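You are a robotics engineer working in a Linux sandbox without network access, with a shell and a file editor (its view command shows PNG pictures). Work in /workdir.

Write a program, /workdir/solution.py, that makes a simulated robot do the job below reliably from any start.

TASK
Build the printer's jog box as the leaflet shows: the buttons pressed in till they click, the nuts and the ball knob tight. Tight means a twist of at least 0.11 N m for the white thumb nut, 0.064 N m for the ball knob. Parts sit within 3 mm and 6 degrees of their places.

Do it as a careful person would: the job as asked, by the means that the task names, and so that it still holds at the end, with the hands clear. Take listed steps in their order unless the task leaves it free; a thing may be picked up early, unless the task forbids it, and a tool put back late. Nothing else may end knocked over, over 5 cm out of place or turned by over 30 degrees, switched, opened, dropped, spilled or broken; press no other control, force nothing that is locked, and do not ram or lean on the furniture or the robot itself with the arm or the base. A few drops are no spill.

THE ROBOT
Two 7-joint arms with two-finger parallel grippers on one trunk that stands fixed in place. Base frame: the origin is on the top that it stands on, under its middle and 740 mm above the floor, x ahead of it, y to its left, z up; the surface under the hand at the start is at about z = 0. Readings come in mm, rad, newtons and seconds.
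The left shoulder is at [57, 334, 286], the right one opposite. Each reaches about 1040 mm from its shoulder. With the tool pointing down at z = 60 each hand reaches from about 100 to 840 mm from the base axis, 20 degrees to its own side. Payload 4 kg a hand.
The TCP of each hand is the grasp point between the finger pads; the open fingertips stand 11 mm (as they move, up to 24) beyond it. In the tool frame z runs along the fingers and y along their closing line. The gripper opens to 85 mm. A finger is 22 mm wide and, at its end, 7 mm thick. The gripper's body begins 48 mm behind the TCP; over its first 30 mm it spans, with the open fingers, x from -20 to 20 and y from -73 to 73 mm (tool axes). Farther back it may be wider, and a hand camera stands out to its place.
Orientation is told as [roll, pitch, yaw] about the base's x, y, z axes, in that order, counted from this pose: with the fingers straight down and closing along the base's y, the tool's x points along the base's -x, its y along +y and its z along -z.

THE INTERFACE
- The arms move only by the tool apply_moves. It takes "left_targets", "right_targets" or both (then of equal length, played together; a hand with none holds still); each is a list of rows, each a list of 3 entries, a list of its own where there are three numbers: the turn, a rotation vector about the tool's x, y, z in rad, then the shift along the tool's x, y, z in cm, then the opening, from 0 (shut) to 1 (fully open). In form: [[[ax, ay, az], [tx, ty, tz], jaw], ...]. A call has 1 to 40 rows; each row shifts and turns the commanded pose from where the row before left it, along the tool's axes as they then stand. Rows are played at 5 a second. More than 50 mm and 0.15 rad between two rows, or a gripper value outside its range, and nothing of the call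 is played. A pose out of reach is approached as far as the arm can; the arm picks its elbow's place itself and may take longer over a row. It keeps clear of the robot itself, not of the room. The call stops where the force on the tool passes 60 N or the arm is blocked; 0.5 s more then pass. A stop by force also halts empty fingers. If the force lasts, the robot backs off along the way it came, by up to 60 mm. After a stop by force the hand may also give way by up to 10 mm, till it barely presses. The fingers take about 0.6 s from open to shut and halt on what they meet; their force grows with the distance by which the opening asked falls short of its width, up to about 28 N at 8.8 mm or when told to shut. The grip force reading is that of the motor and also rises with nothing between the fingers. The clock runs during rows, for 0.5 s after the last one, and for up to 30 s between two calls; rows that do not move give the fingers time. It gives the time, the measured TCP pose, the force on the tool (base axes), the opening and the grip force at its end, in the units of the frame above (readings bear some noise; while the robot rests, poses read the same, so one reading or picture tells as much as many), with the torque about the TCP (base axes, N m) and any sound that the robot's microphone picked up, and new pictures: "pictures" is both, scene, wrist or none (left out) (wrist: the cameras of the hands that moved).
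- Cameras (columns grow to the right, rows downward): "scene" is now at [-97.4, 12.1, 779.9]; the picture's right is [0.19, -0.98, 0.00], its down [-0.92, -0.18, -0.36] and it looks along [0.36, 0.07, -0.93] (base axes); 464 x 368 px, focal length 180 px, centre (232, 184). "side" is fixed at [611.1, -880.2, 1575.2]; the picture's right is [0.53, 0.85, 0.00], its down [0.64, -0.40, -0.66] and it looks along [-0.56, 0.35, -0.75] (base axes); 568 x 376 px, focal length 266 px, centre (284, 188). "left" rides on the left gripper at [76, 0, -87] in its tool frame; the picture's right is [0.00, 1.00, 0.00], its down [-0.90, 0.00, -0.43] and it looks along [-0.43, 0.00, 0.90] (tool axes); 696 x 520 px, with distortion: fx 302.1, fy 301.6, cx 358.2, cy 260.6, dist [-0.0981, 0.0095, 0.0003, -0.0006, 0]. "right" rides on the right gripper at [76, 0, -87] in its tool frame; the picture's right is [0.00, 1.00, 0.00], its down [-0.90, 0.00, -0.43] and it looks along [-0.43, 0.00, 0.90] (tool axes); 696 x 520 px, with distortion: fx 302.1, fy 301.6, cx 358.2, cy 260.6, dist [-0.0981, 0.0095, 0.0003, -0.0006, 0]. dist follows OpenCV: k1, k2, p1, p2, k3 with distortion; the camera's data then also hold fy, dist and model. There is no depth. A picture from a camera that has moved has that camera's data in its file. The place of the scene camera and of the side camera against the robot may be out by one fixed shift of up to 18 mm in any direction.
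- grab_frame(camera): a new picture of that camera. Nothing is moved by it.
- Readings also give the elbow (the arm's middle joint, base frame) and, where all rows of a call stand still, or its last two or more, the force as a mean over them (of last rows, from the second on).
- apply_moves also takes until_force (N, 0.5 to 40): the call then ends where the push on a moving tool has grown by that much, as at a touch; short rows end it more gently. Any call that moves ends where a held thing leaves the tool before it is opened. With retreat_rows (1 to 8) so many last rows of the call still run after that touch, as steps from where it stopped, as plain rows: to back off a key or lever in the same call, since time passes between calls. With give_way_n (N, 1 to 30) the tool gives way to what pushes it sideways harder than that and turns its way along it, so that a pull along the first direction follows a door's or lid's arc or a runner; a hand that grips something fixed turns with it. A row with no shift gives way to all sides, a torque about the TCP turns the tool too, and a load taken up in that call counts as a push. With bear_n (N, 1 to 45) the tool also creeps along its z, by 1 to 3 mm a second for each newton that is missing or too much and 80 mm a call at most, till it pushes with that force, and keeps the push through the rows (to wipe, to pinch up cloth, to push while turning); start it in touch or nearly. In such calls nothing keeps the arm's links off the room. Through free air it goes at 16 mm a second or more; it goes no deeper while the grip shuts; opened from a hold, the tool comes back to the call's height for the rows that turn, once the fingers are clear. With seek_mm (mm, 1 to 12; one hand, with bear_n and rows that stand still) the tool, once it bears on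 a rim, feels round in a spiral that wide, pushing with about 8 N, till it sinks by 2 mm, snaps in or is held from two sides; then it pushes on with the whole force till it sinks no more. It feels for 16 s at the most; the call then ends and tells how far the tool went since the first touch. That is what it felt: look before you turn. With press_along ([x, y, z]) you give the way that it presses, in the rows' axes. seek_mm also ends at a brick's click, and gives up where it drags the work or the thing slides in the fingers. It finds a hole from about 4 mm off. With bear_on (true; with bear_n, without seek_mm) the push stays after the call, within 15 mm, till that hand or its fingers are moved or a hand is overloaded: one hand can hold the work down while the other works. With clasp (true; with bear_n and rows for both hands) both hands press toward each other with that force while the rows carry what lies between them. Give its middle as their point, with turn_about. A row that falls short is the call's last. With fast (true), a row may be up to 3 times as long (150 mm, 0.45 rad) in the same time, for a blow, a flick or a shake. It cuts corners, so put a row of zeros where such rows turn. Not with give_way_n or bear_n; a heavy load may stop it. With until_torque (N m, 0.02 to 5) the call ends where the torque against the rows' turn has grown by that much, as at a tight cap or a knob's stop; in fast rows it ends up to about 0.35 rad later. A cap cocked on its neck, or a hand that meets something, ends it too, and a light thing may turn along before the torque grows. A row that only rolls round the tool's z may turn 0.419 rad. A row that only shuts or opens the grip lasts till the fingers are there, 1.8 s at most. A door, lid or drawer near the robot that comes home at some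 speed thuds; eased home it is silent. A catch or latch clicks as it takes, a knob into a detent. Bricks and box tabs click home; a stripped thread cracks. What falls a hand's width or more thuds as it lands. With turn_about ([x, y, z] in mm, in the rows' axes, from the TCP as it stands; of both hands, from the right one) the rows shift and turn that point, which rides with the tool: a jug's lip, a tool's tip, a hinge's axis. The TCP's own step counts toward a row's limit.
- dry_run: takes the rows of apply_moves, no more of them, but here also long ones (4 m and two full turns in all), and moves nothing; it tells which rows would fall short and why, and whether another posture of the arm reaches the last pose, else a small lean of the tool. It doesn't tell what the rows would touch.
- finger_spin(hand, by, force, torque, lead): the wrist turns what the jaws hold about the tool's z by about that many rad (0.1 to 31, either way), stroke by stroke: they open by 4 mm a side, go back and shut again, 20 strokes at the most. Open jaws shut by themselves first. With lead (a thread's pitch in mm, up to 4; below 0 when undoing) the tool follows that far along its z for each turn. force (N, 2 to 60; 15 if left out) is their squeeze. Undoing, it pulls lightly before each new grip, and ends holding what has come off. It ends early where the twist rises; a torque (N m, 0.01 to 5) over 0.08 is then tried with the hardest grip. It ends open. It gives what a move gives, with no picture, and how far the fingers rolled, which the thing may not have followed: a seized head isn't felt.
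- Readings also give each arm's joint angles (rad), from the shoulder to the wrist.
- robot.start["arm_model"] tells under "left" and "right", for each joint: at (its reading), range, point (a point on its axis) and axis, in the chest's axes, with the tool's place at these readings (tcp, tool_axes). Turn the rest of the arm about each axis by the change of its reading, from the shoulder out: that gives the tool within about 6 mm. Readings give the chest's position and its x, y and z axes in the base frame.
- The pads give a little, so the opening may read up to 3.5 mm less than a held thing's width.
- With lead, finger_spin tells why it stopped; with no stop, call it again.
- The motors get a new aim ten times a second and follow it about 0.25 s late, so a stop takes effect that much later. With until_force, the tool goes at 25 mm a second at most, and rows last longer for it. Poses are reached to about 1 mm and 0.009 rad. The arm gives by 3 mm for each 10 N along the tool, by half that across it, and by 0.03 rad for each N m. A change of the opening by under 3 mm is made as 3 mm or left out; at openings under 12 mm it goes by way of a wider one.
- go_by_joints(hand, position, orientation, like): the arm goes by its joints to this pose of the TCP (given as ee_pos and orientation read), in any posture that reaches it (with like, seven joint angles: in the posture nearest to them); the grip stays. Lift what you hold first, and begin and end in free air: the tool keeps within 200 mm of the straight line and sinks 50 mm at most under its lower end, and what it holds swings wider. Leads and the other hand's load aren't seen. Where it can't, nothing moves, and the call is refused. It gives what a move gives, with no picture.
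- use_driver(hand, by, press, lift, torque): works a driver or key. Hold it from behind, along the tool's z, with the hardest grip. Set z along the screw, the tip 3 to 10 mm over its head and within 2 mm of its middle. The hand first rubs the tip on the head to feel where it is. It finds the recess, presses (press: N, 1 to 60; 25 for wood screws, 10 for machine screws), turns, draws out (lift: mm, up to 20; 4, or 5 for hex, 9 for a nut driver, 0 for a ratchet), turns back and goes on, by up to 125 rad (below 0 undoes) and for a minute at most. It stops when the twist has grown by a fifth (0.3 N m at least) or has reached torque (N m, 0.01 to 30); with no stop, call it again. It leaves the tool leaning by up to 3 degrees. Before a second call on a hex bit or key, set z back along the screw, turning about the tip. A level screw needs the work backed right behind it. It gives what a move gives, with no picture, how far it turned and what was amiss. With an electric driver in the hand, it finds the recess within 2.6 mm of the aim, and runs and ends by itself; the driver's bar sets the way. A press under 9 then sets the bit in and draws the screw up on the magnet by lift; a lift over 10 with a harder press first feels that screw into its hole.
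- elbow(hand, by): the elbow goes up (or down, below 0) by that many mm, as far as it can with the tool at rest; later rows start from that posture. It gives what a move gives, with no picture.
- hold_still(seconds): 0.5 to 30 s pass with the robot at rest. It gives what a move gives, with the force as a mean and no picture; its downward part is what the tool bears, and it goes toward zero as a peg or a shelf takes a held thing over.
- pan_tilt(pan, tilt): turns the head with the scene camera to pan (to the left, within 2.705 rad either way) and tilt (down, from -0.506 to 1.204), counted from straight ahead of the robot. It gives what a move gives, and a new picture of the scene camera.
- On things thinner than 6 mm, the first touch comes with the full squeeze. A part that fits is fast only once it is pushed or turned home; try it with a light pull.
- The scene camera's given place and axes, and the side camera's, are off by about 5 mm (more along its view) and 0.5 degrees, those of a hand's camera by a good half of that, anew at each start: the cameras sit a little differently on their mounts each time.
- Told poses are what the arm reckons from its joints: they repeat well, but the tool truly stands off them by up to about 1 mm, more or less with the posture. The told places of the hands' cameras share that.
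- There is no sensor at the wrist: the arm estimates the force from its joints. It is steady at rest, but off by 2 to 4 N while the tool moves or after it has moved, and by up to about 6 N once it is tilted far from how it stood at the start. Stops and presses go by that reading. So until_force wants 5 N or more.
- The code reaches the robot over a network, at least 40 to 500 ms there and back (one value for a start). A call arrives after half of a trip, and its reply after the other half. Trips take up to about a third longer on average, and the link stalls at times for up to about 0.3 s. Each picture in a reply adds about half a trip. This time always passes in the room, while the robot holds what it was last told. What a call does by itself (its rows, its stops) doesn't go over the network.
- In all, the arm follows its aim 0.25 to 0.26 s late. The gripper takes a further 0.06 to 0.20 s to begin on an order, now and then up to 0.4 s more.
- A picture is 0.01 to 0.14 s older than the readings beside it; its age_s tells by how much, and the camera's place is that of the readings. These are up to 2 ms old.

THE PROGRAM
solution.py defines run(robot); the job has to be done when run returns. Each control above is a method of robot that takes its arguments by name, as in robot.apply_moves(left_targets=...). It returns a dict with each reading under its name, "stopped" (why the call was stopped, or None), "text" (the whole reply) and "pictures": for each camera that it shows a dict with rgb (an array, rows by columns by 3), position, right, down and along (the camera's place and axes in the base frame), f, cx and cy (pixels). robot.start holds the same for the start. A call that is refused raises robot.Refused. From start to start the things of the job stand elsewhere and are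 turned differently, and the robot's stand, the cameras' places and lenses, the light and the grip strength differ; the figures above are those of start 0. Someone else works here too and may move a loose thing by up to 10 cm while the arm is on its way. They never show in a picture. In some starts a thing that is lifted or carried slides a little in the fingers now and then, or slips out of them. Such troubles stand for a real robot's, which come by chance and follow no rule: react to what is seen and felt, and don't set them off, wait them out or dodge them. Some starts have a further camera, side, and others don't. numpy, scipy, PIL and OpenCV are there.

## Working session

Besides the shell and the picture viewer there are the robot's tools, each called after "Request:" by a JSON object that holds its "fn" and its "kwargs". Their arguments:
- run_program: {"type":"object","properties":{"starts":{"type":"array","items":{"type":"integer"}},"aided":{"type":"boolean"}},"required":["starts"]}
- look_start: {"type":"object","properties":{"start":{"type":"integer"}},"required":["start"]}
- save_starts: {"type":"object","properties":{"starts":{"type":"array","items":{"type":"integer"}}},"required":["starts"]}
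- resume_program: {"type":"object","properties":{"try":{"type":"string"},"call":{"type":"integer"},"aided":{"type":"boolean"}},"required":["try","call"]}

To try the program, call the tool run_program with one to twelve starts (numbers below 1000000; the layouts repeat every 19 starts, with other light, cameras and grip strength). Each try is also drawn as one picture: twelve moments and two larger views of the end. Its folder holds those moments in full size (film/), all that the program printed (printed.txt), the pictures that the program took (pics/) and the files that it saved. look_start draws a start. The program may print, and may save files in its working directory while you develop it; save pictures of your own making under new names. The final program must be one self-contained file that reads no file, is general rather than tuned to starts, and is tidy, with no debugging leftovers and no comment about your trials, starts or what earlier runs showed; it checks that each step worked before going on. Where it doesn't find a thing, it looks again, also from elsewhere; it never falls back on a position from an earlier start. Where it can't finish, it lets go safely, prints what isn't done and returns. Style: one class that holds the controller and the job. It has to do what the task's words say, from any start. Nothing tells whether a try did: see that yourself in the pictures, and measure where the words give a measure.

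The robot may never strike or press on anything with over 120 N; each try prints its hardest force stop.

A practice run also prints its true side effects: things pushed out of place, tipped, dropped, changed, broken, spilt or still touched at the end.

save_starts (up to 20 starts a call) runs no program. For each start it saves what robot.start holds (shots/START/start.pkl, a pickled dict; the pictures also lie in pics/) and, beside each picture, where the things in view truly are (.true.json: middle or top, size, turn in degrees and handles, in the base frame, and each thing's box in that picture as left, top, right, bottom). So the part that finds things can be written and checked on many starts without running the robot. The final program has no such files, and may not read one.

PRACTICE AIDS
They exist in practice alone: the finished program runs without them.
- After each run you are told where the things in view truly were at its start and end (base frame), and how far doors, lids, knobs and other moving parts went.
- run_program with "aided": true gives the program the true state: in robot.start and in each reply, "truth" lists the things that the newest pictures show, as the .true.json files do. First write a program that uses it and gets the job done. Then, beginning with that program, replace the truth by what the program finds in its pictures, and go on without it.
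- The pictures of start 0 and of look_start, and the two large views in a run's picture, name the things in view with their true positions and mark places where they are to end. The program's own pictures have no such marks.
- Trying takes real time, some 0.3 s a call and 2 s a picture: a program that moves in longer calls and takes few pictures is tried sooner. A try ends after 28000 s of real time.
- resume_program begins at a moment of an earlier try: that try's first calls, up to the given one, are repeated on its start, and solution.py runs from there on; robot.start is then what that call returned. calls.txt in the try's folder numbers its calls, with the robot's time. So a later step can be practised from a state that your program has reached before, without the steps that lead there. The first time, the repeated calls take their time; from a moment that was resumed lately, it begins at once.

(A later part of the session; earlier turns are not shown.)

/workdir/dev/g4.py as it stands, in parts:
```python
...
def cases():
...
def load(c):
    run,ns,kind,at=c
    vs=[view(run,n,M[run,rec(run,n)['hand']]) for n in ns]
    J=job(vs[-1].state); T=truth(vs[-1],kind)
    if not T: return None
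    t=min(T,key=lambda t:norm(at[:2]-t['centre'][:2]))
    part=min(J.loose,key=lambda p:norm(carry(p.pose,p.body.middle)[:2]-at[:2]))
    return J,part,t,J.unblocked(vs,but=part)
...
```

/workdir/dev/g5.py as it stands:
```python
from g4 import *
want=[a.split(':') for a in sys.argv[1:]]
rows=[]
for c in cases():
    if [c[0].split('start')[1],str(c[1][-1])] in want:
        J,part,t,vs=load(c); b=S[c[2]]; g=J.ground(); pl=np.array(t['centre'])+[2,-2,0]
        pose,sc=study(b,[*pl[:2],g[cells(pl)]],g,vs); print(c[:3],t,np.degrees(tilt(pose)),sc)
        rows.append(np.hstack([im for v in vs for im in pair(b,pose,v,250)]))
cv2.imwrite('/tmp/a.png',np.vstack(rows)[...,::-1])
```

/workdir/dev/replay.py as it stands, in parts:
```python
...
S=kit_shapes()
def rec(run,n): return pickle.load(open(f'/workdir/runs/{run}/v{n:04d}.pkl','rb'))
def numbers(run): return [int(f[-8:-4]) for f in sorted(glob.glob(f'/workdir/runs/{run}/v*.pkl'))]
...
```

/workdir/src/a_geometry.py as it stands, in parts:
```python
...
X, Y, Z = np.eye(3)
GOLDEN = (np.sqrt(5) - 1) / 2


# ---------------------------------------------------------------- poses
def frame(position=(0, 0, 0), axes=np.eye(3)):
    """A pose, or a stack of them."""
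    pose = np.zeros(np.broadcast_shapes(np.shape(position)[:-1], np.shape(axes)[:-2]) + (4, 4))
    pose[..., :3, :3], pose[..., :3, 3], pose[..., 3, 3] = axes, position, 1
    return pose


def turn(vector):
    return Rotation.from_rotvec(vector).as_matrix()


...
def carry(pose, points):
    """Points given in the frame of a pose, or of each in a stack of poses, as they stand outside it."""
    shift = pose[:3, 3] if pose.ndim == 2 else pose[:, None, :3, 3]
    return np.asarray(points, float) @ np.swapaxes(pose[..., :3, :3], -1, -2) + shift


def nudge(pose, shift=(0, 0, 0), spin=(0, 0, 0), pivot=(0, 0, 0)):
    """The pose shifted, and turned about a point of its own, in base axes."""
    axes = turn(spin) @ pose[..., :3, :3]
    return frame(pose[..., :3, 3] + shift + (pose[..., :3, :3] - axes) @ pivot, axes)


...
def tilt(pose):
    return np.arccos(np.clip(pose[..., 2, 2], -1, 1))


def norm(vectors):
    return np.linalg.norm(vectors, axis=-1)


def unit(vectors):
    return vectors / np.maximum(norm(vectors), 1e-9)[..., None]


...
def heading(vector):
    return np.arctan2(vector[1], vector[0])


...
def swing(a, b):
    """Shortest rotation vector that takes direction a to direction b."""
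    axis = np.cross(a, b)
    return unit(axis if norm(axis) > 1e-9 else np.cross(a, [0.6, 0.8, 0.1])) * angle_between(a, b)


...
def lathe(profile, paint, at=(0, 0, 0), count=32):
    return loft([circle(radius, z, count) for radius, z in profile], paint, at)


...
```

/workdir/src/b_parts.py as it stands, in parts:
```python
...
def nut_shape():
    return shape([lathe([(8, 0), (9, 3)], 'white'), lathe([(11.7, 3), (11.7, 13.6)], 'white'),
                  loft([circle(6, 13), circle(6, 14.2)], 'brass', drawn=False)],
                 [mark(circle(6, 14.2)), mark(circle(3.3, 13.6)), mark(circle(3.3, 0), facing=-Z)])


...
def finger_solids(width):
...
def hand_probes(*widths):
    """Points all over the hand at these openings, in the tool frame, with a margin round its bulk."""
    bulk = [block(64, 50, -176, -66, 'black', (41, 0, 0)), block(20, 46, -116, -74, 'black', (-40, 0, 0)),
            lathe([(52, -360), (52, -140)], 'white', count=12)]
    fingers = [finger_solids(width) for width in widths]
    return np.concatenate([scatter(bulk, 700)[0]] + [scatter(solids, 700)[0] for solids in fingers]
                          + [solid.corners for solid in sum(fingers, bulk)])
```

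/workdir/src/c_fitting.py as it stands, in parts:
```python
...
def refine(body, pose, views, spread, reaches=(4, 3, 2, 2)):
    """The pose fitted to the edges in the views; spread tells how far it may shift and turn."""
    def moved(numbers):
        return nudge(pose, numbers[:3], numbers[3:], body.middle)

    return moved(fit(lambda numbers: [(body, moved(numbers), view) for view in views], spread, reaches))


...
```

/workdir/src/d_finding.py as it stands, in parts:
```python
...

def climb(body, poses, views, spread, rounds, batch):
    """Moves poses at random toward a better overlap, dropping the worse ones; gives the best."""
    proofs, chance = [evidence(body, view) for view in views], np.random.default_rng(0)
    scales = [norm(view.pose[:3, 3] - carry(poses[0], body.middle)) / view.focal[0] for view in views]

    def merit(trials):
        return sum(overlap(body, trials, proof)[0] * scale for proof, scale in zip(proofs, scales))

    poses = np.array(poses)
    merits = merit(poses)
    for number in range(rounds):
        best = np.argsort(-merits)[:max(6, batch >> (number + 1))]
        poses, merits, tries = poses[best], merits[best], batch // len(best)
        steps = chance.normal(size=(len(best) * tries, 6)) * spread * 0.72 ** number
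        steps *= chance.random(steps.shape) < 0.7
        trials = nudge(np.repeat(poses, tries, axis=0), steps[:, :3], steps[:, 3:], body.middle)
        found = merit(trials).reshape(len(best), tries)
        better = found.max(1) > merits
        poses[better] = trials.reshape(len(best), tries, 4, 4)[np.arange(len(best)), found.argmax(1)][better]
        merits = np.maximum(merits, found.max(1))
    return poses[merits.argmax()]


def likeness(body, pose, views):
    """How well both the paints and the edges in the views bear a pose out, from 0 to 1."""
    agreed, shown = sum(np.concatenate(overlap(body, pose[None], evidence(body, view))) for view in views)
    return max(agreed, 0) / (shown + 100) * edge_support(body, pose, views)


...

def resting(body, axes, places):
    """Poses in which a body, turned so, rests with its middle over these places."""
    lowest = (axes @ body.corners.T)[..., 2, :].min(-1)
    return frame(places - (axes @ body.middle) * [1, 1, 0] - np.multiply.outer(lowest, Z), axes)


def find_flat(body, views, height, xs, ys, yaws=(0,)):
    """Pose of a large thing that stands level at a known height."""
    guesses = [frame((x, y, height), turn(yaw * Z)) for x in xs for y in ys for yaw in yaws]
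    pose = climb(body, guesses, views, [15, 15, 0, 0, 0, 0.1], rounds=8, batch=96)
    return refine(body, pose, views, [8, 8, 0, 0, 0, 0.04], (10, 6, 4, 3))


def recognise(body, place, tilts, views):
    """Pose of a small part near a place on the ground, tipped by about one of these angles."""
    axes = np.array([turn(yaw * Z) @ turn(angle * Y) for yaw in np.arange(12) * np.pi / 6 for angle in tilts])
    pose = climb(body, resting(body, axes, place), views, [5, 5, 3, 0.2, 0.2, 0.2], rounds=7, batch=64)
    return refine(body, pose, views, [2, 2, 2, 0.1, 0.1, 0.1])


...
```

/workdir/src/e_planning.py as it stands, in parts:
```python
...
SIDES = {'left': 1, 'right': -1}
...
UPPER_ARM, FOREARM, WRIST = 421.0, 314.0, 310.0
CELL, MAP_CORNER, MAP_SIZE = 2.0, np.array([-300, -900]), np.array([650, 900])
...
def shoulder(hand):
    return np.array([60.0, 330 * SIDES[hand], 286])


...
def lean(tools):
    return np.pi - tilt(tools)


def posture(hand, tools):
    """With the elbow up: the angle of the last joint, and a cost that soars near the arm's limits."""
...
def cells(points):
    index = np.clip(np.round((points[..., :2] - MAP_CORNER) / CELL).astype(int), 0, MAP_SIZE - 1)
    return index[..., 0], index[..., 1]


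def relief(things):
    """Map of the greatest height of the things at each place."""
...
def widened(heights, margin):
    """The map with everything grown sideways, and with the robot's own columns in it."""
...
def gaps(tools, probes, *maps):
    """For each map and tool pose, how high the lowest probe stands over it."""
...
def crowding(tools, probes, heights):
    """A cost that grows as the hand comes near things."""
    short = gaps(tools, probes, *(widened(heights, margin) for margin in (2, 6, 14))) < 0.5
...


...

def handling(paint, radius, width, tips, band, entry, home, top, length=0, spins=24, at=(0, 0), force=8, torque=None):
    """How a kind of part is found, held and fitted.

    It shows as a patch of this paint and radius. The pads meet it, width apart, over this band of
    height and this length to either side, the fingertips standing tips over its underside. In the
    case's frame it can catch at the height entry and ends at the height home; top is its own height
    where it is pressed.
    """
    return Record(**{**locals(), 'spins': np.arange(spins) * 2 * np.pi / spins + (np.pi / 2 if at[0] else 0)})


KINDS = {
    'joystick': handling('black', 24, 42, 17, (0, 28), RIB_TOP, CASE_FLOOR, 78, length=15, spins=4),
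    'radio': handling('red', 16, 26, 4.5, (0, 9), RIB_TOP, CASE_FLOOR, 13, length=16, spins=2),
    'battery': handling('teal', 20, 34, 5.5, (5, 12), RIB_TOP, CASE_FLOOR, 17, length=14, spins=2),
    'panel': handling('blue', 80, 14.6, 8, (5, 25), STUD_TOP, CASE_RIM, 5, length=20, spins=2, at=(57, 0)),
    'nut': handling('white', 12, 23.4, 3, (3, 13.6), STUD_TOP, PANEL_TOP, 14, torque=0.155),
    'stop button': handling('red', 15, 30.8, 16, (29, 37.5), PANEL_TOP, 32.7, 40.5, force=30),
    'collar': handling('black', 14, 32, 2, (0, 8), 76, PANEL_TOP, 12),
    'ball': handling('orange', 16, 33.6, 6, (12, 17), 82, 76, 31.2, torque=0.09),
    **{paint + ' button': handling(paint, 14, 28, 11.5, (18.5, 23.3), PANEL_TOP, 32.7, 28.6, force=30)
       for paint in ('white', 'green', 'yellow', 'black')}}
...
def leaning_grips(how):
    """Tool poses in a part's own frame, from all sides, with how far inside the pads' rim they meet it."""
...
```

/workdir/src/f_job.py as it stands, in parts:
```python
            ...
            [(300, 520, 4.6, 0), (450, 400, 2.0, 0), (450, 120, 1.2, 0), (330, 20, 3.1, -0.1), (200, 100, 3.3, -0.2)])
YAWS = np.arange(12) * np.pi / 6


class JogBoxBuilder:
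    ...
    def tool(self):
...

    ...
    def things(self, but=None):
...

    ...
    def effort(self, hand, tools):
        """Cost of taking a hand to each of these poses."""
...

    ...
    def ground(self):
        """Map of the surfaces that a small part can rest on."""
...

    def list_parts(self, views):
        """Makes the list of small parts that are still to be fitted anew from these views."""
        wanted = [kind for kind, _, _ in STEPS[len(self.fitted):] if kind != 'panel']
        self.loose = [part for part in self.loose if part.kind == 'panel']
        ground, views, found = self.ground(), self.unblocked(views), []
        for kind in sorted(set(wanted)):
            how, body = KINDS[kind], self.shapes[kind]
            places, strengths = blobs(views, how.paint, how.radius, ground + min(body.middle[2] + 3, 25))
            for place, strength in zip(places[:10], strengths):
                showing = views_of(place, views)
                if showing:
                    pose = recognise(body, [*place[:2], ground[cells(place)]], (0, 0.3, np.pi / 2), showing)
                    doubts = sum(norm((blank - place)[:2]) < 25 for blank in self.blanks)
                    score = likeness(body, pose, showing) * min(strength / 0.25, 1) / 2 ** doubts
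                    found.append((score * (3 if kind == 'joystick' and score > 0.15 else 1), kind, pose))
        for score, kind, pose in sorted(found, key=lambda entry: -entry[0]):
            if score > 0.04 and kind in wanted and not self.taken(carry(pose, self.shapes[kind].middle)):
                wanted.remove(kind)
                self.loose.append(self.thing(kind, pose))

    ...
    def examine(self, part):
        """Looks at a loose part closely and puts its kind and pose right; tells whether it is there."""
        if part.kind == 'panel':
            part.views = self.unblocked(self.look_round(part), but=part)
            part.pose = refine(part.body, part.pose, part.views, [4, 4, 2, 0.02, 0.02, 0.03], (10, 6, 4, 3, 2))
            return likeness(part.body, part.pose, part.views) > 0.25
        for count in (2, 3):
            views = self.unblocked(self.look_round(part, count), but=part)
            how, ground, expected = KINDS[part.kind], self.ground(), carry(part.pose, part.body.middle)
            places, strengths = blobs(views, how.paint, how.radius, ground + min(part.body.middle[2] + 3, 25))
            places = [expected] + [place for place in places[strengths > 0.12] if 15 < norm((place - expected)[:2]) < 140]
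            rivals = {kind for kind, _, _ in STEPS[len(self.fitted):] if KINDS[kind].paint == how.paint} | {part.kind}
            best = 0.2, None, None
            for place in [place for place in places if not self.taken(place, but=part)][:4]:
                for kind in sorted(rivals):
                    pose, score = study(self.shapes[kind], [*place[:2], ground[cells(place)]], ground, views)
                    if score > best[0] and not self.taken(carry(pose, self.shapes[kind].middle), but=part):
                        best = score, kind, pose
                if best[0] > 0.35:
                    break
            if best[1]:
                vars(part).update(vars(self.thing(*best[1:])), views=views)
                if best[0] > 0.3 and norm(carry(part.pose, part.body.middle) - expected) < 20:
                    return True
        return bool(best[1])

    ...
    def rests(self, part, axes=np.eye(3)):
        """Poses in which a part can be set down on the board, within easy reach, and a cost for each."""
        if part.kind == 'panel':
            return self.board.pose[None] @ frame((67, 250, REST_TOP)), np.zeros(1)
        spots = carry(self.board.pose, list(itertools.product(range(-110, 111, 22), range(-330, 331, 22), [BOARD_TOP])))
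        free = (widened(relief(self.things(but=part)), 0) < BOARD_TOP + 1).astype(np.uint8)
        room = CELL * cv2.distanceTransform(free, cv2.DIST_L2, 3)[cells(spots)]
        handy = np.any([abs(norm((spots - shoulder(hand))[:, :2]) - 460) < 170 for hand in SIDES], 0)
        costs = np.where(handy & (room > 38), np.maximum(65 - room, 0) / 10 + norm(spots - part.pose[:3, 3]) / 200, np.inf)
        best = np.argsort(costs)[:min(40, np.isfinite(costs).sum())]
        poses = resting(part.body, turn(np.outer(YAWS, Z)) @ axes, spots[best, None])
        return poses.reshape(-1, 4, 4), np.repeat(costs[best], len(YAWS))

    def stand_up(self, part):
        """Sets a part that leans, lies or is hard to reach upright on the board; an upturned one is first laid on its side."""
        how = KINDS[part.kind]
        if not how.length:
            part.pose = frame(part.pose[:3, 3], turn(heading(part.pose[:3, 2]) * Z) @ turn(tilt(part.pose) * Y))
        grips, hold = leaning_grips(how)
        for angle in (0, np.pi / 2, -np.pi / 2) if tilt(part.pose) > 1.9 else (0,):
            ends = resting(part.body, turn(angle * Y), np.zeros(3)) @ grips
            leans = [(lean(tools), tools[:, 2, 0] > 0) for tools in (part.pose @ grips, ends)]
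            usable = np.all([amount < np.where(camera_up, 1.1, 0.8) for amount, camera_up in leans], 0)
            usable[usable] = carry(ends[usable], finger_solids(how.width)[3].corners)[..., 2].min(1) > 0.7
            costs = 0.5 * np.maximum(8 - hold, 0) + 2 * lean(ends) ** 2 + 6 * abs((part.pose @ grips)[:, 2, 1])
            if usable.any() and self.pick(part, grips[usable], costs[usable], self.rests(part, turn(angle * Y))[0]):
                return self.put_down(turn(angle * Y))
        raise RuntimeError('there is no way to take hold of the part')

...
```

View /tmp/a.png

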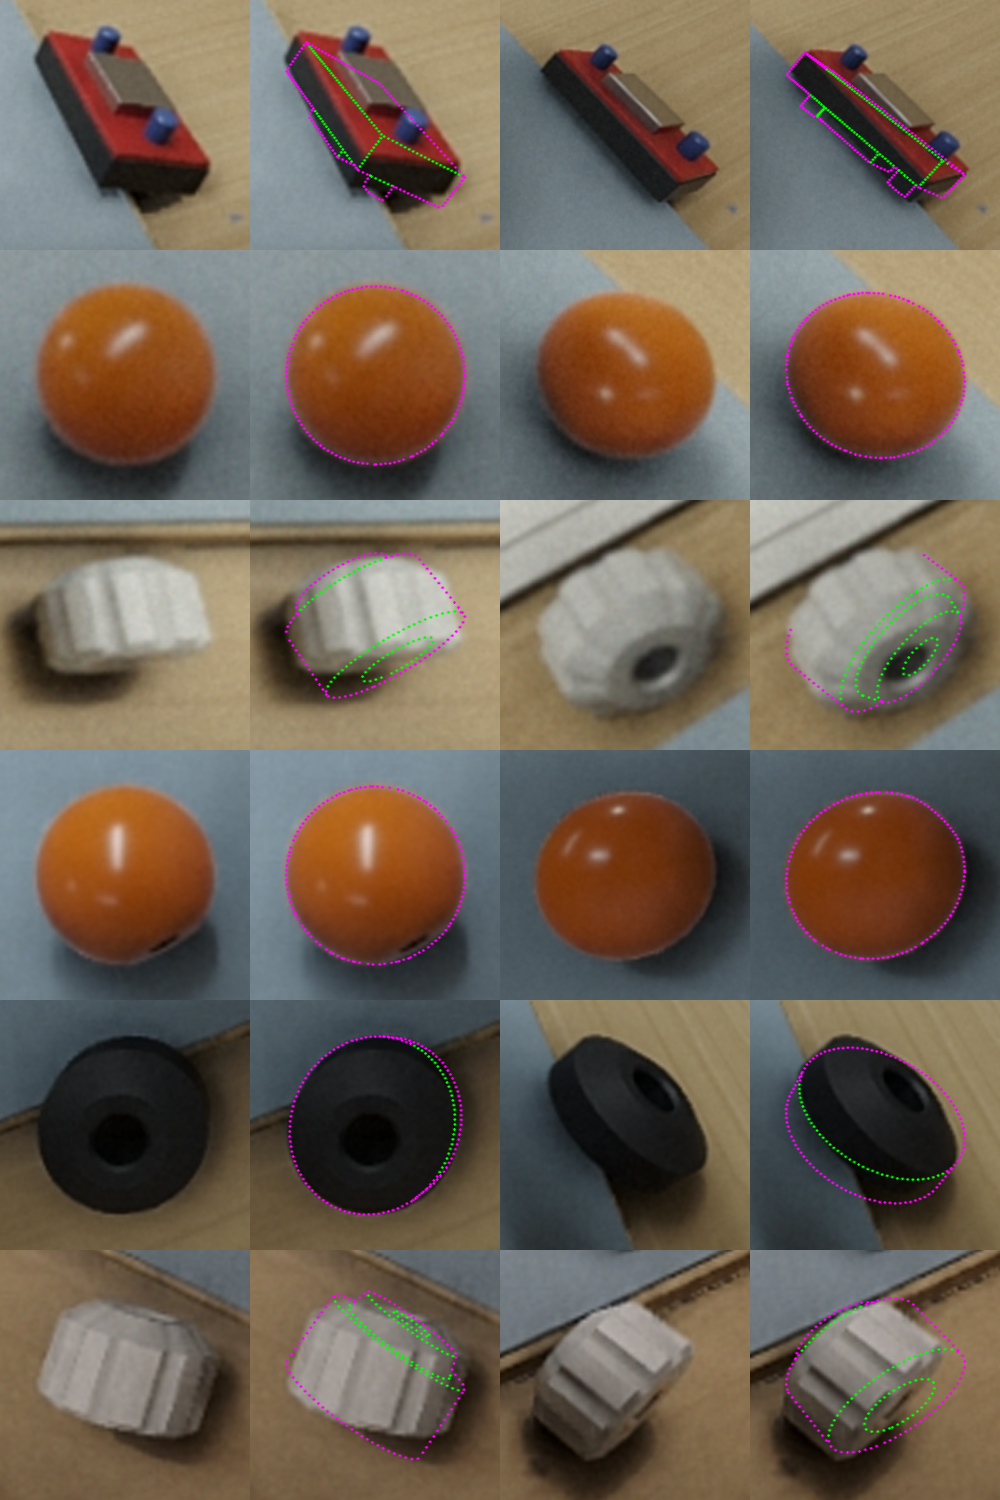

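```bash
cd /workdir; python - <<'E'
p='src/d_finding.py'; s=open(p).read()
s=s.replace('''def climb(body, poses, views, spread, rounds, batch):
    """Moves poses at random toward a better overlap, dropping the worse ones; gives the best."""''','''def climb(body, poses, views, spread, rounds, batch, ground=None):
    """Moves poses at random, and on the ground if there is one, toward a better overlap; gives the best."""''')
s=s.replace('''        found = merit(trials).reshape(len(best), tries)
''','''        if ground is not None:
            trials = dropped(body, trials, ground)
        found = merit(trials).reshape(len(best), tries)
''')
i=s.index('def resting('); j=s.index('def find_flat(')
s=s[:i]+'''def centred(body, axes, places):
    """Poses of a body, turned so, with its middle at these places."""
    return frame(places - axes @ body.middle, axes)


def hover(body, poses, ground):
    """How far a body in these poses is clear of the ground."""
    spots = carry(poses, body.skin.spots)
    return (spots[..., 2] - ground[cells(spots)]).min(-1)


def dropped(body, poses, ground):
    return nudge(poses, -hover(body, poses, ground)[..., None] * Z)


'''+s[j:]
i=s.index('def recognise(')
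s=s[:i]+'''def recognise(body, place, axes, views, ground, give):
    """Pose of a small part that rests near a place with about one of these sets of axes; its tilt may give so much."""
    guesses = dropped(body, centred(body, axes, place), ground)
    pose = climb(body, guesses, views, [5, 5, 0, give, give, 0.2], rounds=7, batch=48, ground=ground)
    return refine(body, pose, views, [2, 2, 1, give, give, 0.15])


def tipped(angles, yaws=YAWS, spins=(0,)):
    """Axes that are turned about their own z, then tipped toward each yaw."""
    return Rotation.from_euler('ZYZ', list(itertools.product(yaws, angles, spins))).as_matrix()


def study(body, how, place, ground, views):
    """Pose and likeness of a small part in close views; it is taken for upright unless they speak against it."""
    low, high = (change(ground, np.ones((3, 3), np.uint8)) for change in (cv2.erode, cv2.dilate))
    upright = recognise(body, place, tipped([0]), views, low, 0)
    trials = [(upright, 1.15)]
    if how.lying:
        spins = YAWS[:6] if how.length else (0,)
        for yaws in YAWS.reshape(6, 2):
            trials.append((recognise(body, place, tipped([0.2, 0.45, 0.75], yaws, spins), views, low, 0.12), 1))
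            trials.append((recognise(body, place, tipped([how.lying], yaws, how.spins[:2]), views, low, 0.01), 1))
        trials.append((recognise(body, place, tipped([np.pi]), views, low, 0), 0.8))
        trials.append((recognise(body, place, tipped([1.2, 1.6, 2]), views, low, 0.15), 0.9))
    scores = [likeness(body, pose, views) * trust * (hover(body, pose, low) > -3.5) * (hover(body, pose, high) < 3.5)
              for pose, trust in trials]
    study.info = np.round([scores[0],max(scores[1:-2:2]+[0]),max(scores[2:-2:2]+[0])]+scores[-2:],2).tolist()
    pose = trials[np.argmax(scores)][0]
    if 0 < tilt(pose) < 0.09 and how.lying:
        pose = refine(body, nudge(pose, spin=swing(pose[:3, 2], Z), pivot=body.middle), views, [2, 2, 1, 0, 0, 0.1])
    return pose, max(scores)
'''
open(p,'w').write(s)
p='src/a_geometry.py'; s=open(p).read()
s=s.replace("GOLDEN = (np.sqrt(5) - 1) / 2\n","GOLDEN = (np.sqrt(5) - 1) / 2\nYAWS = np.arange(12) * np.pi / 6\n")
open(p,'w').write(s)
p='src/f_job.py'; s=open(p).read()
s=s.replace("YAWS = np.arange(12) * np.pi / 6\n","")
open(p,'w').write(s)
p='src/e_planning.py'; s=open(p).read()
s=s.replace("length=0, spins=24, at=(0, 0), force=8, torque=None):","length=0, spins=24, at=(0, 0), force=8, torque=None,\n             lying=np.pi / 2):")
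s=s.replace("40.5, force=30)","40.5, force=30, lying=1.45)").replace("28.6, force=30)","28.6, force=30, lying=1.46)").replace("torque=0.09)","torque=0.09, lying=None)")
open(p,'w').write(s)
p='src/b_parts.py'; s=open(p).read()
s=s.replace("lathe([(8, 0), (9, 3)], 'white'), lathe([(11.7, 3), (11.7, 13.6)], 'white')","lathe([(7, 0), (10.5, 2.6)], 'white'), lathe([(11.6, 2.6), (11.6, 13.6)], 'white')")
open(p,'w').write(s)
E
sed -i 's/study(b,\[/study(b,KINDS[c[2]],[/' dev/g4.py dev/g5.py; sed -i 's/(t\[.tilt.\]==0)!=(tl<0.1)/(t["tilt"]<3)!=(tl<0.1)/' dev/g4.py; time python dev/g4.py > /tmp/o; grep -E '<<<|/ ?[1-9]' /tmp/o | cut -c5-; awk '{print}' /tmp/o | grep -o 'like [0-9.]*' | sort | head -5
```

```text
start3   222 ball          d[0.4, 0.7, 0.7]    tilt   0/ 48 yaw   0.0 like 0.66 [0.66, 0.0, 0.0, 0.66] <<<
start6    97 ball          d[0.2, 0.1, 1.2]    tilt   0/ 48 yaw   0.0 like 0.75 [0.75, 0.0, 0.0, 0.75] <<<
start7   115 ball          d[-0.7, 0.1, 2.0]   tilt   0/ 81 yaw   0.0 like 0.74 [0.74, 0.0, 0.0, 0.74] <<<
start3   129 battery       d[-0.5, 2.0, 0.5]   tilt  13/ 14 yaw  -0.2 like 0.37 [0.26, 0.37, 0.02, 0.14, 0.02] 
start12  282 battery       d[0.2, 0.4, -0.0]   tilt  10/ 10 yaw   0.5 like 0.35 [0.22, 0.35, 0.05, 0.17, 0.05] 
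start6   109 collar        d[0.7, 0.1, 0.1]    tilt  20/ 20 yaw   0.0 like 0.62 [0.28, 0.62, 0.1, 0.16, 0.29] 
start7   140 collar        d[-0.8, 0.1, 0.8]   tilt  22/ 22 yaw   0.0 like 0.67 [0.37, 0.67, 0.14, 0.18, 0.14] 
start6   287 green button  d[1.0, 0.3, 0.4]    tilt  84/ 84 yaw   0.0 like 0.41 [0.23, 0.23, 0.41, 0.11, 0.38] 
start7   121 green button  d[-0.3, 1.1, 1.3]   tilt  84/ 84 yaw   0.0 like 0.51 [0.27, 0.28, 0.51, 0.16, 0.36] 
start12  111 green button  d[-0.4, 0.4, -0.1]  tilt  84/ 84 yaw   0.0 like 0.48 [0.22, 0.22, 0.48, 0.15, 0.23] 
start3   266 nut           d[0.2, 1.2, -0.1]   tilt  88/ 90 yaw   0.0 like 0.27 [0.06, 0.19, 0.27, 0.05, 0.15] 
start7   281 nut           d[0.8, 0.9, 1.2]    tilt  89/ 90 yaw   0.0 like 0.32 [0.05, 0.17, 0.32, 0.05, 0.21] 
start12  311 nut           d[0.9, 0.5, 0.4]    tilt  43/ 42 yaw   0.0 like 0.36 [0.23, 0.36, 0.19, 0.15, 0.34] 
start3   169 radio         d[-0.5, 1.3, 1.0]   tilt  26/ 26 yaw   0.3 like 0.32 [0.07, 0.32, 0.0, 0.03, 0.07] 
start12  232 radio         d[-0.4, 0.9, 0.9]   tilt  13/ 17 yaw  -1.5 like 0.31 [0.16, 0.31, 0.0, 0.04, 0.0] 
start12  147 stop button   d[1.0, 0.7, -0.1]   tilt  84/ 83 yaw   0.0 like 0.51 [0.09, 0.17, 0.51, 0.05, 0.47] 
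like 0.26
like 0.27
like 0.31
like 0.32
like 0.32
real	1m26.028s
user	2m36.548s
sys	0m3.381s
```

```bash
cd /workdir; python - <<'E'
p='src/f_job.py'; s=open(p).read()
s=s.replace("pose = recognise(body, [*place[:2], ground[cells(place)]], (0, 0.3, np.pi / 2), showing)","pose = recognise(body, place, tipped([0, 0.3, np.pi / 2]), showing, ground, 0.15)")
s=s.replace("study(self.shapes[kind], [*place[:2], ground[cells(place)]], ground, views)","study(self.shapes[kind], KINDS[kind], place, ground, views)")
s=s.replace("""        poses = resting(part.body, turn(np.outer(YAWS, Z)) @ axes, spots[best, None])
        return poses.reshape(-1, 4, 4), np.repeat(costs[best], len(YAWS))""","""        poses = centred(part.body, turn(np.outer(YAWS, Z)) @ axes, spots[best, None]).reshape(-1, 4, 4)
        return dropped(part.body, poses, self.ground()), np.repeat(costs[best], len(YAWS))""")
s=s.replace("ends = resting(part.body, turn(angle * Y), np.zeros(3)) @ grips","ends = dropped(part.body, frame(axes=turn(angle * Y)), np.zeros(MAP_SIZE)) @ grips")
open(p,'w').write(s)
E
grep -E -B3 "SETBACK" runs/008_start*/log.txt | grep -E "SETBACK|examined" | cut -c10-175
cat > dev/g6.py <<'E'
from g4 import *
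c=[c for c in cases() if [c[0].split('start')[1],str(c[1][-1])]==sys.argv[1].split(':')][0]
J,part,t,vs=load(c); b=S[c[2]]; g=J.ground(); pl=np.array(t['centre'])+[2,-2,0]; how=KINDS[c[2]]
part.pose,sc=study(b,how,pl,g,vs); part.kind=c[2]; part.body=b; part.views=vs
print(np.round(part.pose,2))
part.pose = frame(part.pose[:3, 3], turn(heading(part.pose[:3, 2]) * Z) @ turn(tilt(part.pose) * Y))
grips, hold = leaning_grips(how); print(len(grips))
ends = dropped(part.body, frame(), np.zeros(MAP_SIZE)) @ grips
leans = [(lean(tools), tools[:, 2, 0] > 0) for tools in (part.pose @ grips, ends)]
usable = np.all([amount < np.where(camera_up, 1.1, 0.8) for amount, camera_up in leans], 0); print(usable.sum())
usable[usable] = carry(ends[usable], finger_solids(how.width)[4].corners)[..., 2].min(1) > 0.7; print(usable.sum())
tools=part.pose@grips[usable]; heights=relief(J.things(but=part))
for spare in (14,7):
    cr=crowding(tools, hand_probes(how.width, how.width + spare), heights); print('room',np.isfinite(cr).sum())
    for h in SIDES: print(h,np.isfinite(cr+J.effort(h,tools)).sum())
P=hand_probes(how.width, how.width + 7)
for T,gp in list(zip(tools,gaps(tools,P,widened(heights,2))[0]))[::max(1,len(tools)//12)]:
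    Q=carry(T,P); k=(Q[:,2]-widened(heights,2)[cells(Q)]).argmin(); print(np.round(np.degrees(lean(T))),T[2,0]>0,round(gp,1),np.round(P[k]),np.round(Q[k]),[np.round(posture(h,T),2).tolist() for h in SIDES])
E
python dev/g6.py 12:111; python dev/g6.py 3:266
```

```text
start12/log.txt-  96  149.2  240 r examined True ball [454.0, -331.7, 24.3] tilt 71 yaw 141.4 low 7.2 | TRUE d[-1.0, 1.3, 1.3] tilt 0 yaw 215.0 z[8.0, 39.0] like 0.69
start12/log.txt- 111  176.2  281 r examined True green button [165.6, -191.6, 13.5] tilt 86 yaw 166.4 low -0.2 | TRUE d[-0.4, 0.4, 0.5] tilt 84 yaw 178.0 z[-5.0, 31.0
start12/log.txt: 113  181.8  287 l SETBACK RuntimeError: there is no way to take hold of the part
start12/log.txt- 141  222.5  345 r examined True yellow button [449.9, -240.1, 23.6] tilt 0 yaw 4.2 low 9.2 | TRUE d[-0.1, 0.9, 1.6] tilt 0 yaw 201.0 z[8.0, 37.0] lik
start12/log.txt- 147  231.8  360 r examined True stop button [163.1, -310.3, 14.5] tilt 84 yaw -121.6 low 0.0 | TRUE d[1.1, 0.7, 0.5] tilt 83 yaw 166.0 z[-9.0, 37.0] 
start12/log.txt: 147  231.8  360 r SETBACK RuntimeError: there is no way to take hold of the part
start12/log.txt: 177  274.7  426 r SETBACK RuntimeError: there is no way for the arm
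start3/log.txt- 251  484.1  669 r examined True collar [451.1, -333.0, 12.1] tilt 179 yaw 149.3 low 6.0 | TRUE d[2.1, -1.0, -1.9] tilt 0 yaw 39.0 z[8.0, 20.0] like 0.
start3/log.txt- 266  512.0  709 r examined True nut [499.3, 47.4, 13.6] tilt 86 yaw 63.2 low 1.7 | TRUE d[0.3, 1.4, 1.6] tilt 90 yaw 181.0 z[-3.0, 26.0] like 0.21
start3/log.txt: 266  512.0  709 r SETBACK RuntimeError: there is no way to take hold of the part
start6/log.txt: 122  192.8  300 r SETBACK RuntimeError: there is no way for the arm
start6/log.txt: 240  381.0  590 r SETBACK RuntimeError: the part is no longer there
start6/log.txt- 279  435.7  667 l examined True battery [222.3, 229.6, 16.5] tilt 0 yaw 115.2 low 8.0 | TRUE d[0.3, -1.4, -0.5] tilt 0 yaw 115.0 z[8.0, 25.0] like 0.3
start6/log.txt- 287  450.1  686 r examined True green button [170.9, -281.6, 14.3] tilt 87 yaw -134.8 low 0.5 | TRUE d[0.9, 0.4, 1.3] tilt 84 yaw 173.0 z[-8.0, 34.0] 
start6/log.txt: 287  450.1  687 r SETBACK RuntimeError: there is no way to take hold of the part
start7/log.txt- 115  204.7  308 r examined True ball [354.6, -192.5, 26.9] tilt 33 yaw 22.5 low 9.2 | TRUE d[-0.4, 0.5, 2.9] tilt 81 yaw 108.0 z[-1.0, 50.0] like 0.63
start7/log.txt- 121  213.1  322 r examined True green button [157.6, -337.2, 15.2] tilt 98 yaw 86.8 low 0.1 | TRUE d[-0.4, 0.8, 2.2] tilt 84 yaw 95.0 z[-6.0, 33.0] li
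start7/log.txt: 121  213.1  322 r SETBACK RuntimeError: there is no way to take hold of the part
start7/log.txt: 132  232.3  350 r SETBACK RuntimeError: the part is no longer there
start7/log.txt- 140  244.8  368 r examined True collar [441.2, -252.6, 6.3] tilt 179 yaw -167.8 low 0.1 | TRUE d[-1.8, -0.6, -4.7] tilt 22 yaw 191.0 z[-1.0, 24.0] lik
start7/log.txt: 140  244.8  369 r SETBACK RuntimeError: there is no way to take hold of the part
start7/log.txt- 176  304.1  456 r examined True white button [309.9, -125.4, 23.9] tilt 0 yaw 63.1 low 9.6 | TRUE d[-0.1, -0.4, 1.9] tilt 0 yaw 17.0 z[8.0, 37.0] like
start7/log.txt- 182  318.4  479 r examined True black button [57.8, -242.7, 16.6] tilt 1 yaw -126.5 low 2.2 | TRUE d[0.8, -0.7, 2.6] tilt 0 yaw 255.0 z[0.0, 29.0] lik
start7/log.txt: 182  318.4  482 r SETBACK RuntimeError: there is no way to take hold of the part
start7/log.txt- 275  494.7  735 l examined True radio [178.3, 183.5, 16.7] tilt 2 yaw 149.9 low 8.8 | TRUE d[-0.7, -0.5, 1.7] tilt 0 yaw 150.0 z[8.0, 22.0] like 0.50
start7/log.txt- 281  506.1  753 l examined True nut [446.2, 163.8, 14.0] tilt 89 yaw -68.3 low 2.2 | TRUE d[1.2, 0.8, 2.0] tilt 90 yaw 8.0 z[-1.0, 25.0] like 0.34
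start7/log.txt: 281  506.1  753 l SETBACK RuntimeError: there is no way to take hold of the part
start7/log.txt- 290  522.9  774 l examined True battery [38.5, 245.0, 8.5] tilt 0 yaw 73.7 low -0.1 | TRUE d[-1.5, 1.0, -0.5] tilt 0 yaw 73.0 z[0.0, 17.0] like 0.36
start7/log.txt: 290  522.9  777 l SETBACK RuntimeError: there is no way for the arm
[[-1.1000e-01 -7.0000e-02 -9.9000e-01  1.7970e+02]
 [ 0.0000e+00 -1.0000e+00  7.0000e-02 -1.9261e+02]
 [-9.9000e-01  0.0000e+00  1.1000e-01  1.1420e+01]
 [ 0.0000e+00  0.0000e+00  0.0000e+00  1.0000e+00]]
14808
520
485
room 60
left 60
right 2
room 60
left 60
right 2
44.0 True 0.4 [-11. -14.  24.] [ 149. -176.    0.] [[-2.34, 0.16], [2.89, inf]]
46.0 True -4.9 [-11. -24.  23.] [ 148. -170.   -5.] [[-2.75, 2.48], [-2.83, inf]]
51.0 True -629.5 [  21.  -47. -249.] [-13. -46. 171.] [[3.01, 5.3], [-2.43, 0.43]]
58.0 True -704.6 [  -8.  -50. -210.] [-10. -46.  95.] [[-1.09, 0.0], [-2.13, 0.0]]
37.0 False -709.4 [  19.  -50. -115.] [  82. -284.   91.] [[1.61, 0.07], [-0.14, inf]]
37.0 False -1.2 [ 11. -24.  23.] [ 157. -212.   -1.] [[1.29, 0.0], [0.92, inf]]
44.0 False 3.9 [105.  50. -66.] [  26. -132.    4.] [[0.81, 0.0], [-0.25, inf]]
24.0 False 1.8 [ 11. -14.  24.] [ 151. -205.    2.] [[1.23, 0.0], [1.82, inf]]
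37.0 False -6.0 [11. 24. 23.] [ 156. -171.   -6.] [[0.57, 0.0], [0.46, inf]]
43.0 False -622.9 [  21.   46. -252.] [-12. -42. 177.] [[2.34, 0.16], [0.9, 0.0]]
58.0 True -767.8 [ 20.  66. -80.] [  93. -293.   32.] [[-1.5, 1.45], [-3.02, inf]]
59.0 True -705.8 [  39.   50. -123.] [  59. -283.   94.] [[-1.86, 0.0], [2.04, inf]]
55.0 True -611.1 [ 104.   50. -160.] [  70. -281.  189.] [[-2.15, 0.0], [2.45, inf]]
[[ 3.0000e-02 -1.0000e-02  1.0000e+00  4.9214e+02]
 [ 2.6000e-01  9.7000e-01 -0.0000e+00  4.7220e+01]
 [-9.6000e-01  2.6000e-01  4.0000e-02  1.1660e+01]
 [ 0.0000e+00  0.0000e+00  0.0000e+00  1.0000e+00]]
16056
442
77
room 0
left 0
right 0
room 0
left 0
right 0
48.0 True -140.2 [ -51.    3. -208.] [711.  49. 125.] [[2.7, inf], [2.57, inf]]
58.0 True -182.0 [ -46.  -21. -195.] [710.  26.  81.] [[2.7, inf], [2.57, inf]]
50.0 True -135.0 [ -52.   -1. -216.] [713.  15. 130.] [[2.52, inf], [2.75, inf]]
54.0 True -153.7 [ -51.   -5. -211.] [713. -12. 110.] [[2.36, inf], [2.95, inf]]
62.0 True -200.9 [ -46.  -21. -195.] [711.  -2.  63.] [[2.32, inf], [2.97, inf]]
61.0 True -176.1 [ -37.  -34. -225.] [712. -71.  88.] [[2.19, inf], [-3.11, inf]]
40.0 False -179.5 [ 105.  -50. -176.] [709. 115.  83.] [[-0.14, 2.0], [-0.74, inf]]
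38.0 False -162.6 [ 105.   50. -176.] [708.  -4.  98.] [[-0.38, inf], [-0.58, inf]]
40.0 False -178.5 [ 105.   50. -176.] [709. -22.  83.] [[-0.61, inf], [-0.32, inf]]
40.0 False -155.3 [105.  50. -67.] [639.  -6.   8.] [[-0.75, inf], [0.01, 0.0]]
54.0 True -159.1 [ -45.   26. -217.] [713. 127. 106.] [[-3.1, inf], [2.23, inf]]
62.0 True -193.2 [ -45.   25. -191.] [708. 102.  66.] [[3.09, inf], [2.19, inf]]
59.0 True -188.6 [ -46.   21. -191.] [711.  83.  74.] [[2.9, inf], [2.38, inf]]
```

```bash
cd /workdir; cat > dev/g7.py <<'E'
from replay import *
def ideal(hand,tool):
    span = tool[:3, 3] - WRIST * tool[:3,2] - shoulder(hand)
    length, way = norm(span), unit(span)
    along = np.minimum((length ** 2 + UPPER_ARM ** 2 - FOREARM ** 2) / (2 * length), UPPER_ARM)
    return shoulder(hand)+way * along + unit(Z - way * way[2]) * np.sqrt(UPPER_ARM ** 2 - along ** 2),length
for run in ('008_start7','008_start12'):
  for n in numbers(run)[::3]:
    d=rec(run,n); h=d['hand']; R=d['state']['readings']; e,l=ideal(h,d['tool'])
    print(n,h[0],np.round(d['tool'][:3,3]).astype(int).tolist(),'lean %.0f'%np.degrees(lean(d['tool'])),'len %.0f'%l,np.round(R[h+'_elbow']-e).astype(int).tolist(),np.round(R[h+'_joint angles'],1).tolist(),'%.1f'%posture(h,d['tool'])[0])
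E
python dev/g7.py; grep DRY runs/008_start7/log.txt | cut -c1-220 | tail -24 | awk 'NR%3==0'; python - <<'E'
import pickle
d=pickle.load(open('/workdir/shots/0/start.pkl','rb'))
for j in d['arm_model']['left']['joints'] if 'joints' in d['arm_model']['left'] else [d['arm_model']['left']]: print(j)
E
```

```text
5 l [440, 210, 250] lean 0 len 484 [77, 144, -43] [-0.5, 0.6, -1.2, 1.7, 0.5, 1.3, 1.8] 2.3
14 l [341, 370, 250] lean 11 len 413 [-9, 27, -1] [-0.8, 0.1, -0.6, 2.0, -0.1, 1.2, -0.9] -0.9
25 r [300, -280, 250] lean 6 len 388 [0, -6, 0] [0.3, -0.0, 0.1, 2.1, -0.0, 1.2, -0.1] -0.1
34 r [292, 52, 129] lean 0 len 473 [53, -30, -6] [0.8, 0.6, -0.4, 1.8, 0.3, 0.9, -0.9] -0.7
45 l [288, 50, 178] lean 0 len 415 [79, 55, -14] [0.3, 0.4, -0.8, 2.0, 0.3, 0.9, -2.5] -2.1
54 l [290, 49, 178] lean 0 len 415 [289, 96, -195] [0.0, 1.1, -1.7, 1.9, 1.0, 1.5, 1.0] 2.1
63 l [303, 368, 143] lean 23 len 285 [-73, 122, -30] [-1.5, 0.4, -1.1, 2.4, -0.0, 0.6, -1.5] -1.0
81 l [250, 166, 136] lean 0 len 299 [67, 67, -12] [-0.1, 0.3, -1.0, 2.3, 0.4, 0.7, -2.0] -1.5
92 r [356, -269, 90] lean 23 len 394 [59, -106, -25] [-0.0, 0.7, -0.7, 2.0, 0.7, 1.1, 0.1] 0.5
115 r [308, -99, 88] lean 0 len 358 [31, -32, -4] [0.5, 0.5, -0.3, 2.2, 0.2, 0.6, -1.0] -0.8
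126 r [185, -212, 108] lean 23 len 306 [50, -65, -10] [0.2, 0.4, -0.6, 2.3, 0.1, 0.8, -0.4] -0.1
137 r [376, -170, 92] lean 0 len 372 [19, -37, -4] [0.3, 0.5, -0.3, 2.1, 0.2, 0.6, -1.1] -0.9
148 r [195, -107, 86] lean 0 len 282 [87, -47, -15] [0.5, 0.4, -0.7, 2.4, 0.6, 0.5, -0.5] 0.2
167 r [218, -107, 99] lean 23 len 403 [116, -63, -30] [0.5, 0.7, -0.7, 2.0, 0.5, 1.1, -0.4] 0.1
176 r [364, -46, 100] lean 23 len 448 [44, -81, -15] [0.1, 0.7, -0.5, 1.8, -0.1, 0.8, -1.2] -1.0
187 r [121, -134, 98] lean 23 len 312 [110, -67, -27] [0.4, 0.6, -0.8, 2.3, 0.2, 0.8, -0.9] -0.4
206 r [209, -212, 89] lean 23 len 309 [47, -97, -18] [-0.1, 0.5, -0.6, 2.3, 0.2, 0.7, -0.7] -0.3
215 r [341, -139, 87] lean 23 len 454 [97, -96, -34] [0.3, 0.8, -0.7, 1.8, 0.6, 1.2, -0.1] 0.3
224 r [434, -153, 84] lean 0 len 428 [49, -93, -19] [0.0, 0.6, -0.6, 1.9, 0.5, 0.7, -0.5] -0.1
233 r [262, -342, 63] lean 21 len 303 [-23, -79, -10] [-0.7, 0.6, -0.5, 2.3, 0.1, 0.6, -0.6] -0.3
254 l [316, 499, 77] lean 0 len 322 [-49, 81, -14] [-1.0, 0.5, -0.6, 2.3, 0.6, 0.5, -2.4] -1.8
272 l [175, 76, 87] lean 0 len 302 [108, 41, -21] [0.5, 0.5, -0.8, 2.3, 0.7, 0.6, -2.2] -1.5
281 l [393, 88, 85] lean 23 len 537 [118, 155, -95] [0.0, 1.1, -1.1, 1.5, 0.7, 1.4, -0.8] -0.1
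5 l [440, 210, 250] lean 0 len 484 [74, 141, -41] [-0.5, 0.5, -1.2, 1.7, 0.5, 1.3, 1.8] 2.3
14 l [340, 370, 250] lean 11 len 414 [-8, 28, -1] [-0.8, 0.1, -0.5, 2.0, -0.1, 1.2, -0.9] -0.9
25 r [301, -280, 250] lean 6 len 388 [1, -7, 0] [-0.4, 0.0, -0.6, 2.0, -0.0, 1.2, -0.1] -0.1
34 r [341, 1, 128] lean 0 len 460 [126, -88, -44] [0.3, 0.7, -0.9, 1.8, 0.7, 1.0, -1.3] -0.7
45 l [341, 2, 176] lean 0 len 477 [85, 61, -19] [0.4, 0.5, -0.7, 1.7, 0.4, 1.0, -2.5] -2.1
54 l [340, 2, 179] lean 0 len 477 [256, 106, -182] [0.1, 1.1, -1.6, 1.7, 1.1, 1.6, 1.1] 2.1
63 l [268, 317, 132] lean 23 len 303 [-42, 173, -49] [-1.2, 0.6, -1.2, 2.3, 0.2, 0.8, -1.3] -0.6
74 r [401, -243, 86] lean 0 len 367 [74, -194, -78] [-0.5, 0.8, -1.1, 2.1, 1.0, 0.9, -1.2] -0.2
96 r [452, -201, 68] lean 23 len 425 [78, -103, -30] [0.2, 0.8, -0.7, 1.9, 1.0, 1.0, -2.6] -2.1
105 r [189, -169, 80] lean 23 len 337 [141, -107, -53] [0.2, 0.7, -0.9, 2.2, 0.6, 1.0, -0.8] -0.0
120 r [328, -425, 87] lean 0 len 305 [-17, -54, -5] [-0.7, 0.4, -0.4, 2.3, 0.3, 0.5, -2.0] -1.6
138 r [449, -244, 96] lean 0 len 416 [16, -64, -8] [-0.1, 0.5, -0.4, 2.0, 0.3, 0.7, -2.5] -2.2
147 r [163, -226, 124] lean 23 len 276 [203, -56, -69] [0.2, 0.7, -1.3, 2.4, 0.7, 1.1, -0.5] 0.3
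158 r [409, -418, 67] lean 0 len 372 [-19, -86, -13] [-0.6, 0.6, -0.5, 2.1, 0.5, 0.6, -1.4] -0.9
189 r [372, -269, 96] lean 0 len 339 [22, -86, -13] [-0.3, 0.5, -0.6, 2.2, 0.5, 0.6, -1.5] -1.0
212 r [300, -241, 96] lean 0 len 282 [31, -71, -9] [-0.2, 0.4, -0.6, 2.4, 0.5, 0.5, -1.2] -0.7
223 l [247, 354, 84] lean 23 len 290 [73, 209, -85] [-0.6, 0.8, -1.2, 2.4, 0.9, 1.1, -0.5] 0.4
232 l [248, 354, 84] lean 23 len 293 [71, 204, -82] [-0.6, 0.8, -1.1, 2.3, 0.9, 1.1, -0.5] 0.3
241 l [370, -101, 94] lean 0 len 543 [155, 91, -78] [0.4, 1.0, -1.0, 1.5, 0.9, 1.2, -0.8] -0.2
250 l [308, -66, 84] lean 0 len 482 [170, 86, -76] [0.4, 0.9, -1.0, 1.7, 0.9, 1.1, -1.0] -0.2
273 l [255, -171, 96] lean 0 len 550 [109, 36, -29] [0.8, 0.9, -0.6, 1.5, 0.6, 1.0, -2.4] -2.0
282 l [142, 193, 126] lean 23 len 283 [266, -23, -124] [0.5, 0.8, -1.5, 2.4, 0.8, 1.3, -0.6] 0.4
305 r [136, 199, 64] lean 23 len 447 [112, 5, -23] [1.2, 0.8, -0.6, 1.8, 1.2, 0.7, -1.8] -1.2
314 r [494, 52, 60] lean 6 len 562 [82, -78, -29] [0.4, 0.9, -0.6, 1.4, 0.7, 1.0, -1.3] -0.9
 294  529.7  785 l DRY left hand would fall short: row 16, 17, 18, 19, 20, 21, 22, 23 (row 16: joint 4 at its end (1 is at the shoulder); short by 17.0 mm and 0.0 rad; another posture of the arm reaches the last pose)
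 297  529.7  788 l DRY left hand would fall short: row 14, 15, 16, 17, 18, 19, 20, 21 (row 14: joint 4 at its end (1 is at the shoulder); short by 7.0 mm and 0.0 rad; another posture of the arm reaches the last pose)
 300  529.7  792 l DRY left hand would fall short: row 13, 14, 15, 16, 17, 18, 19, 20 (row 13: joint 4 at its end (1 is at the shoulder); short by 8.0 mm and 0.0 rad; another posture of the arm reaches the last pose)
 303  529.7  795 l DRY left hand would fall short: row 4, 5, 6, 7, 8, 9, 10, 11, 12, 13, 14, 15, 16 (row 4: joint 1, 7 at its end (1 is at the shoulder); short by 9.0 mm and 0.157 rad; another posture of the arm reaches 
 306  529.7  798 l DRY left hand would fall short: row 13, 14, 15, 16, 17, 18, 19, 20 (row 13: joint 4 at its end (1 is at the shoulder); short by 17.0 mm and 0.0 rad; another posture of the arm reaches the last pose)
{'at': [-0.61697, 0.58154, -1.18316, 1.38963, 0.53372, 1.51582, 2.60874], 'range': [[-3.05433, 3.05433], [-2.19911, 2.19911], [-3.05433, 3.05433], [0.03491, 2.53073], [-3.05433, 3.05433], [-2.04204, 2.04204], [-3.05433, 3.05433]], 'point': [[60.0, 330.0, -128.3], [56.9, 334.4, 0.0], [147.5, 406.4, 175.8], [239.1, 468.5, 354.9], [415.9, 358.3, 346.9], [507.0, 304.6, 341.2], [507.1, 304.2, 173.8]], 'axis': [[0.0, 0.0, -1.0], [-0.5786, 0.8156, 0.0], [0.448, 0.3178, 0.8356], [0.4122, 0.756, -0.5085], [0.8611, -0.5057, -0.0537], [0.5064, 0.8623, -0.0005], [0.0008, -0.0011, -1.0]], 'slides': [False, False, False, False, False, False, False], 'tcp': [507.2, 304.1, 31.7], 'tool_axes': [[-1.0, -0.0019, -0.0008], [-0.0019, 1.0, -0.0011], [0.0008, -0.0011, -1.0]]}
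```

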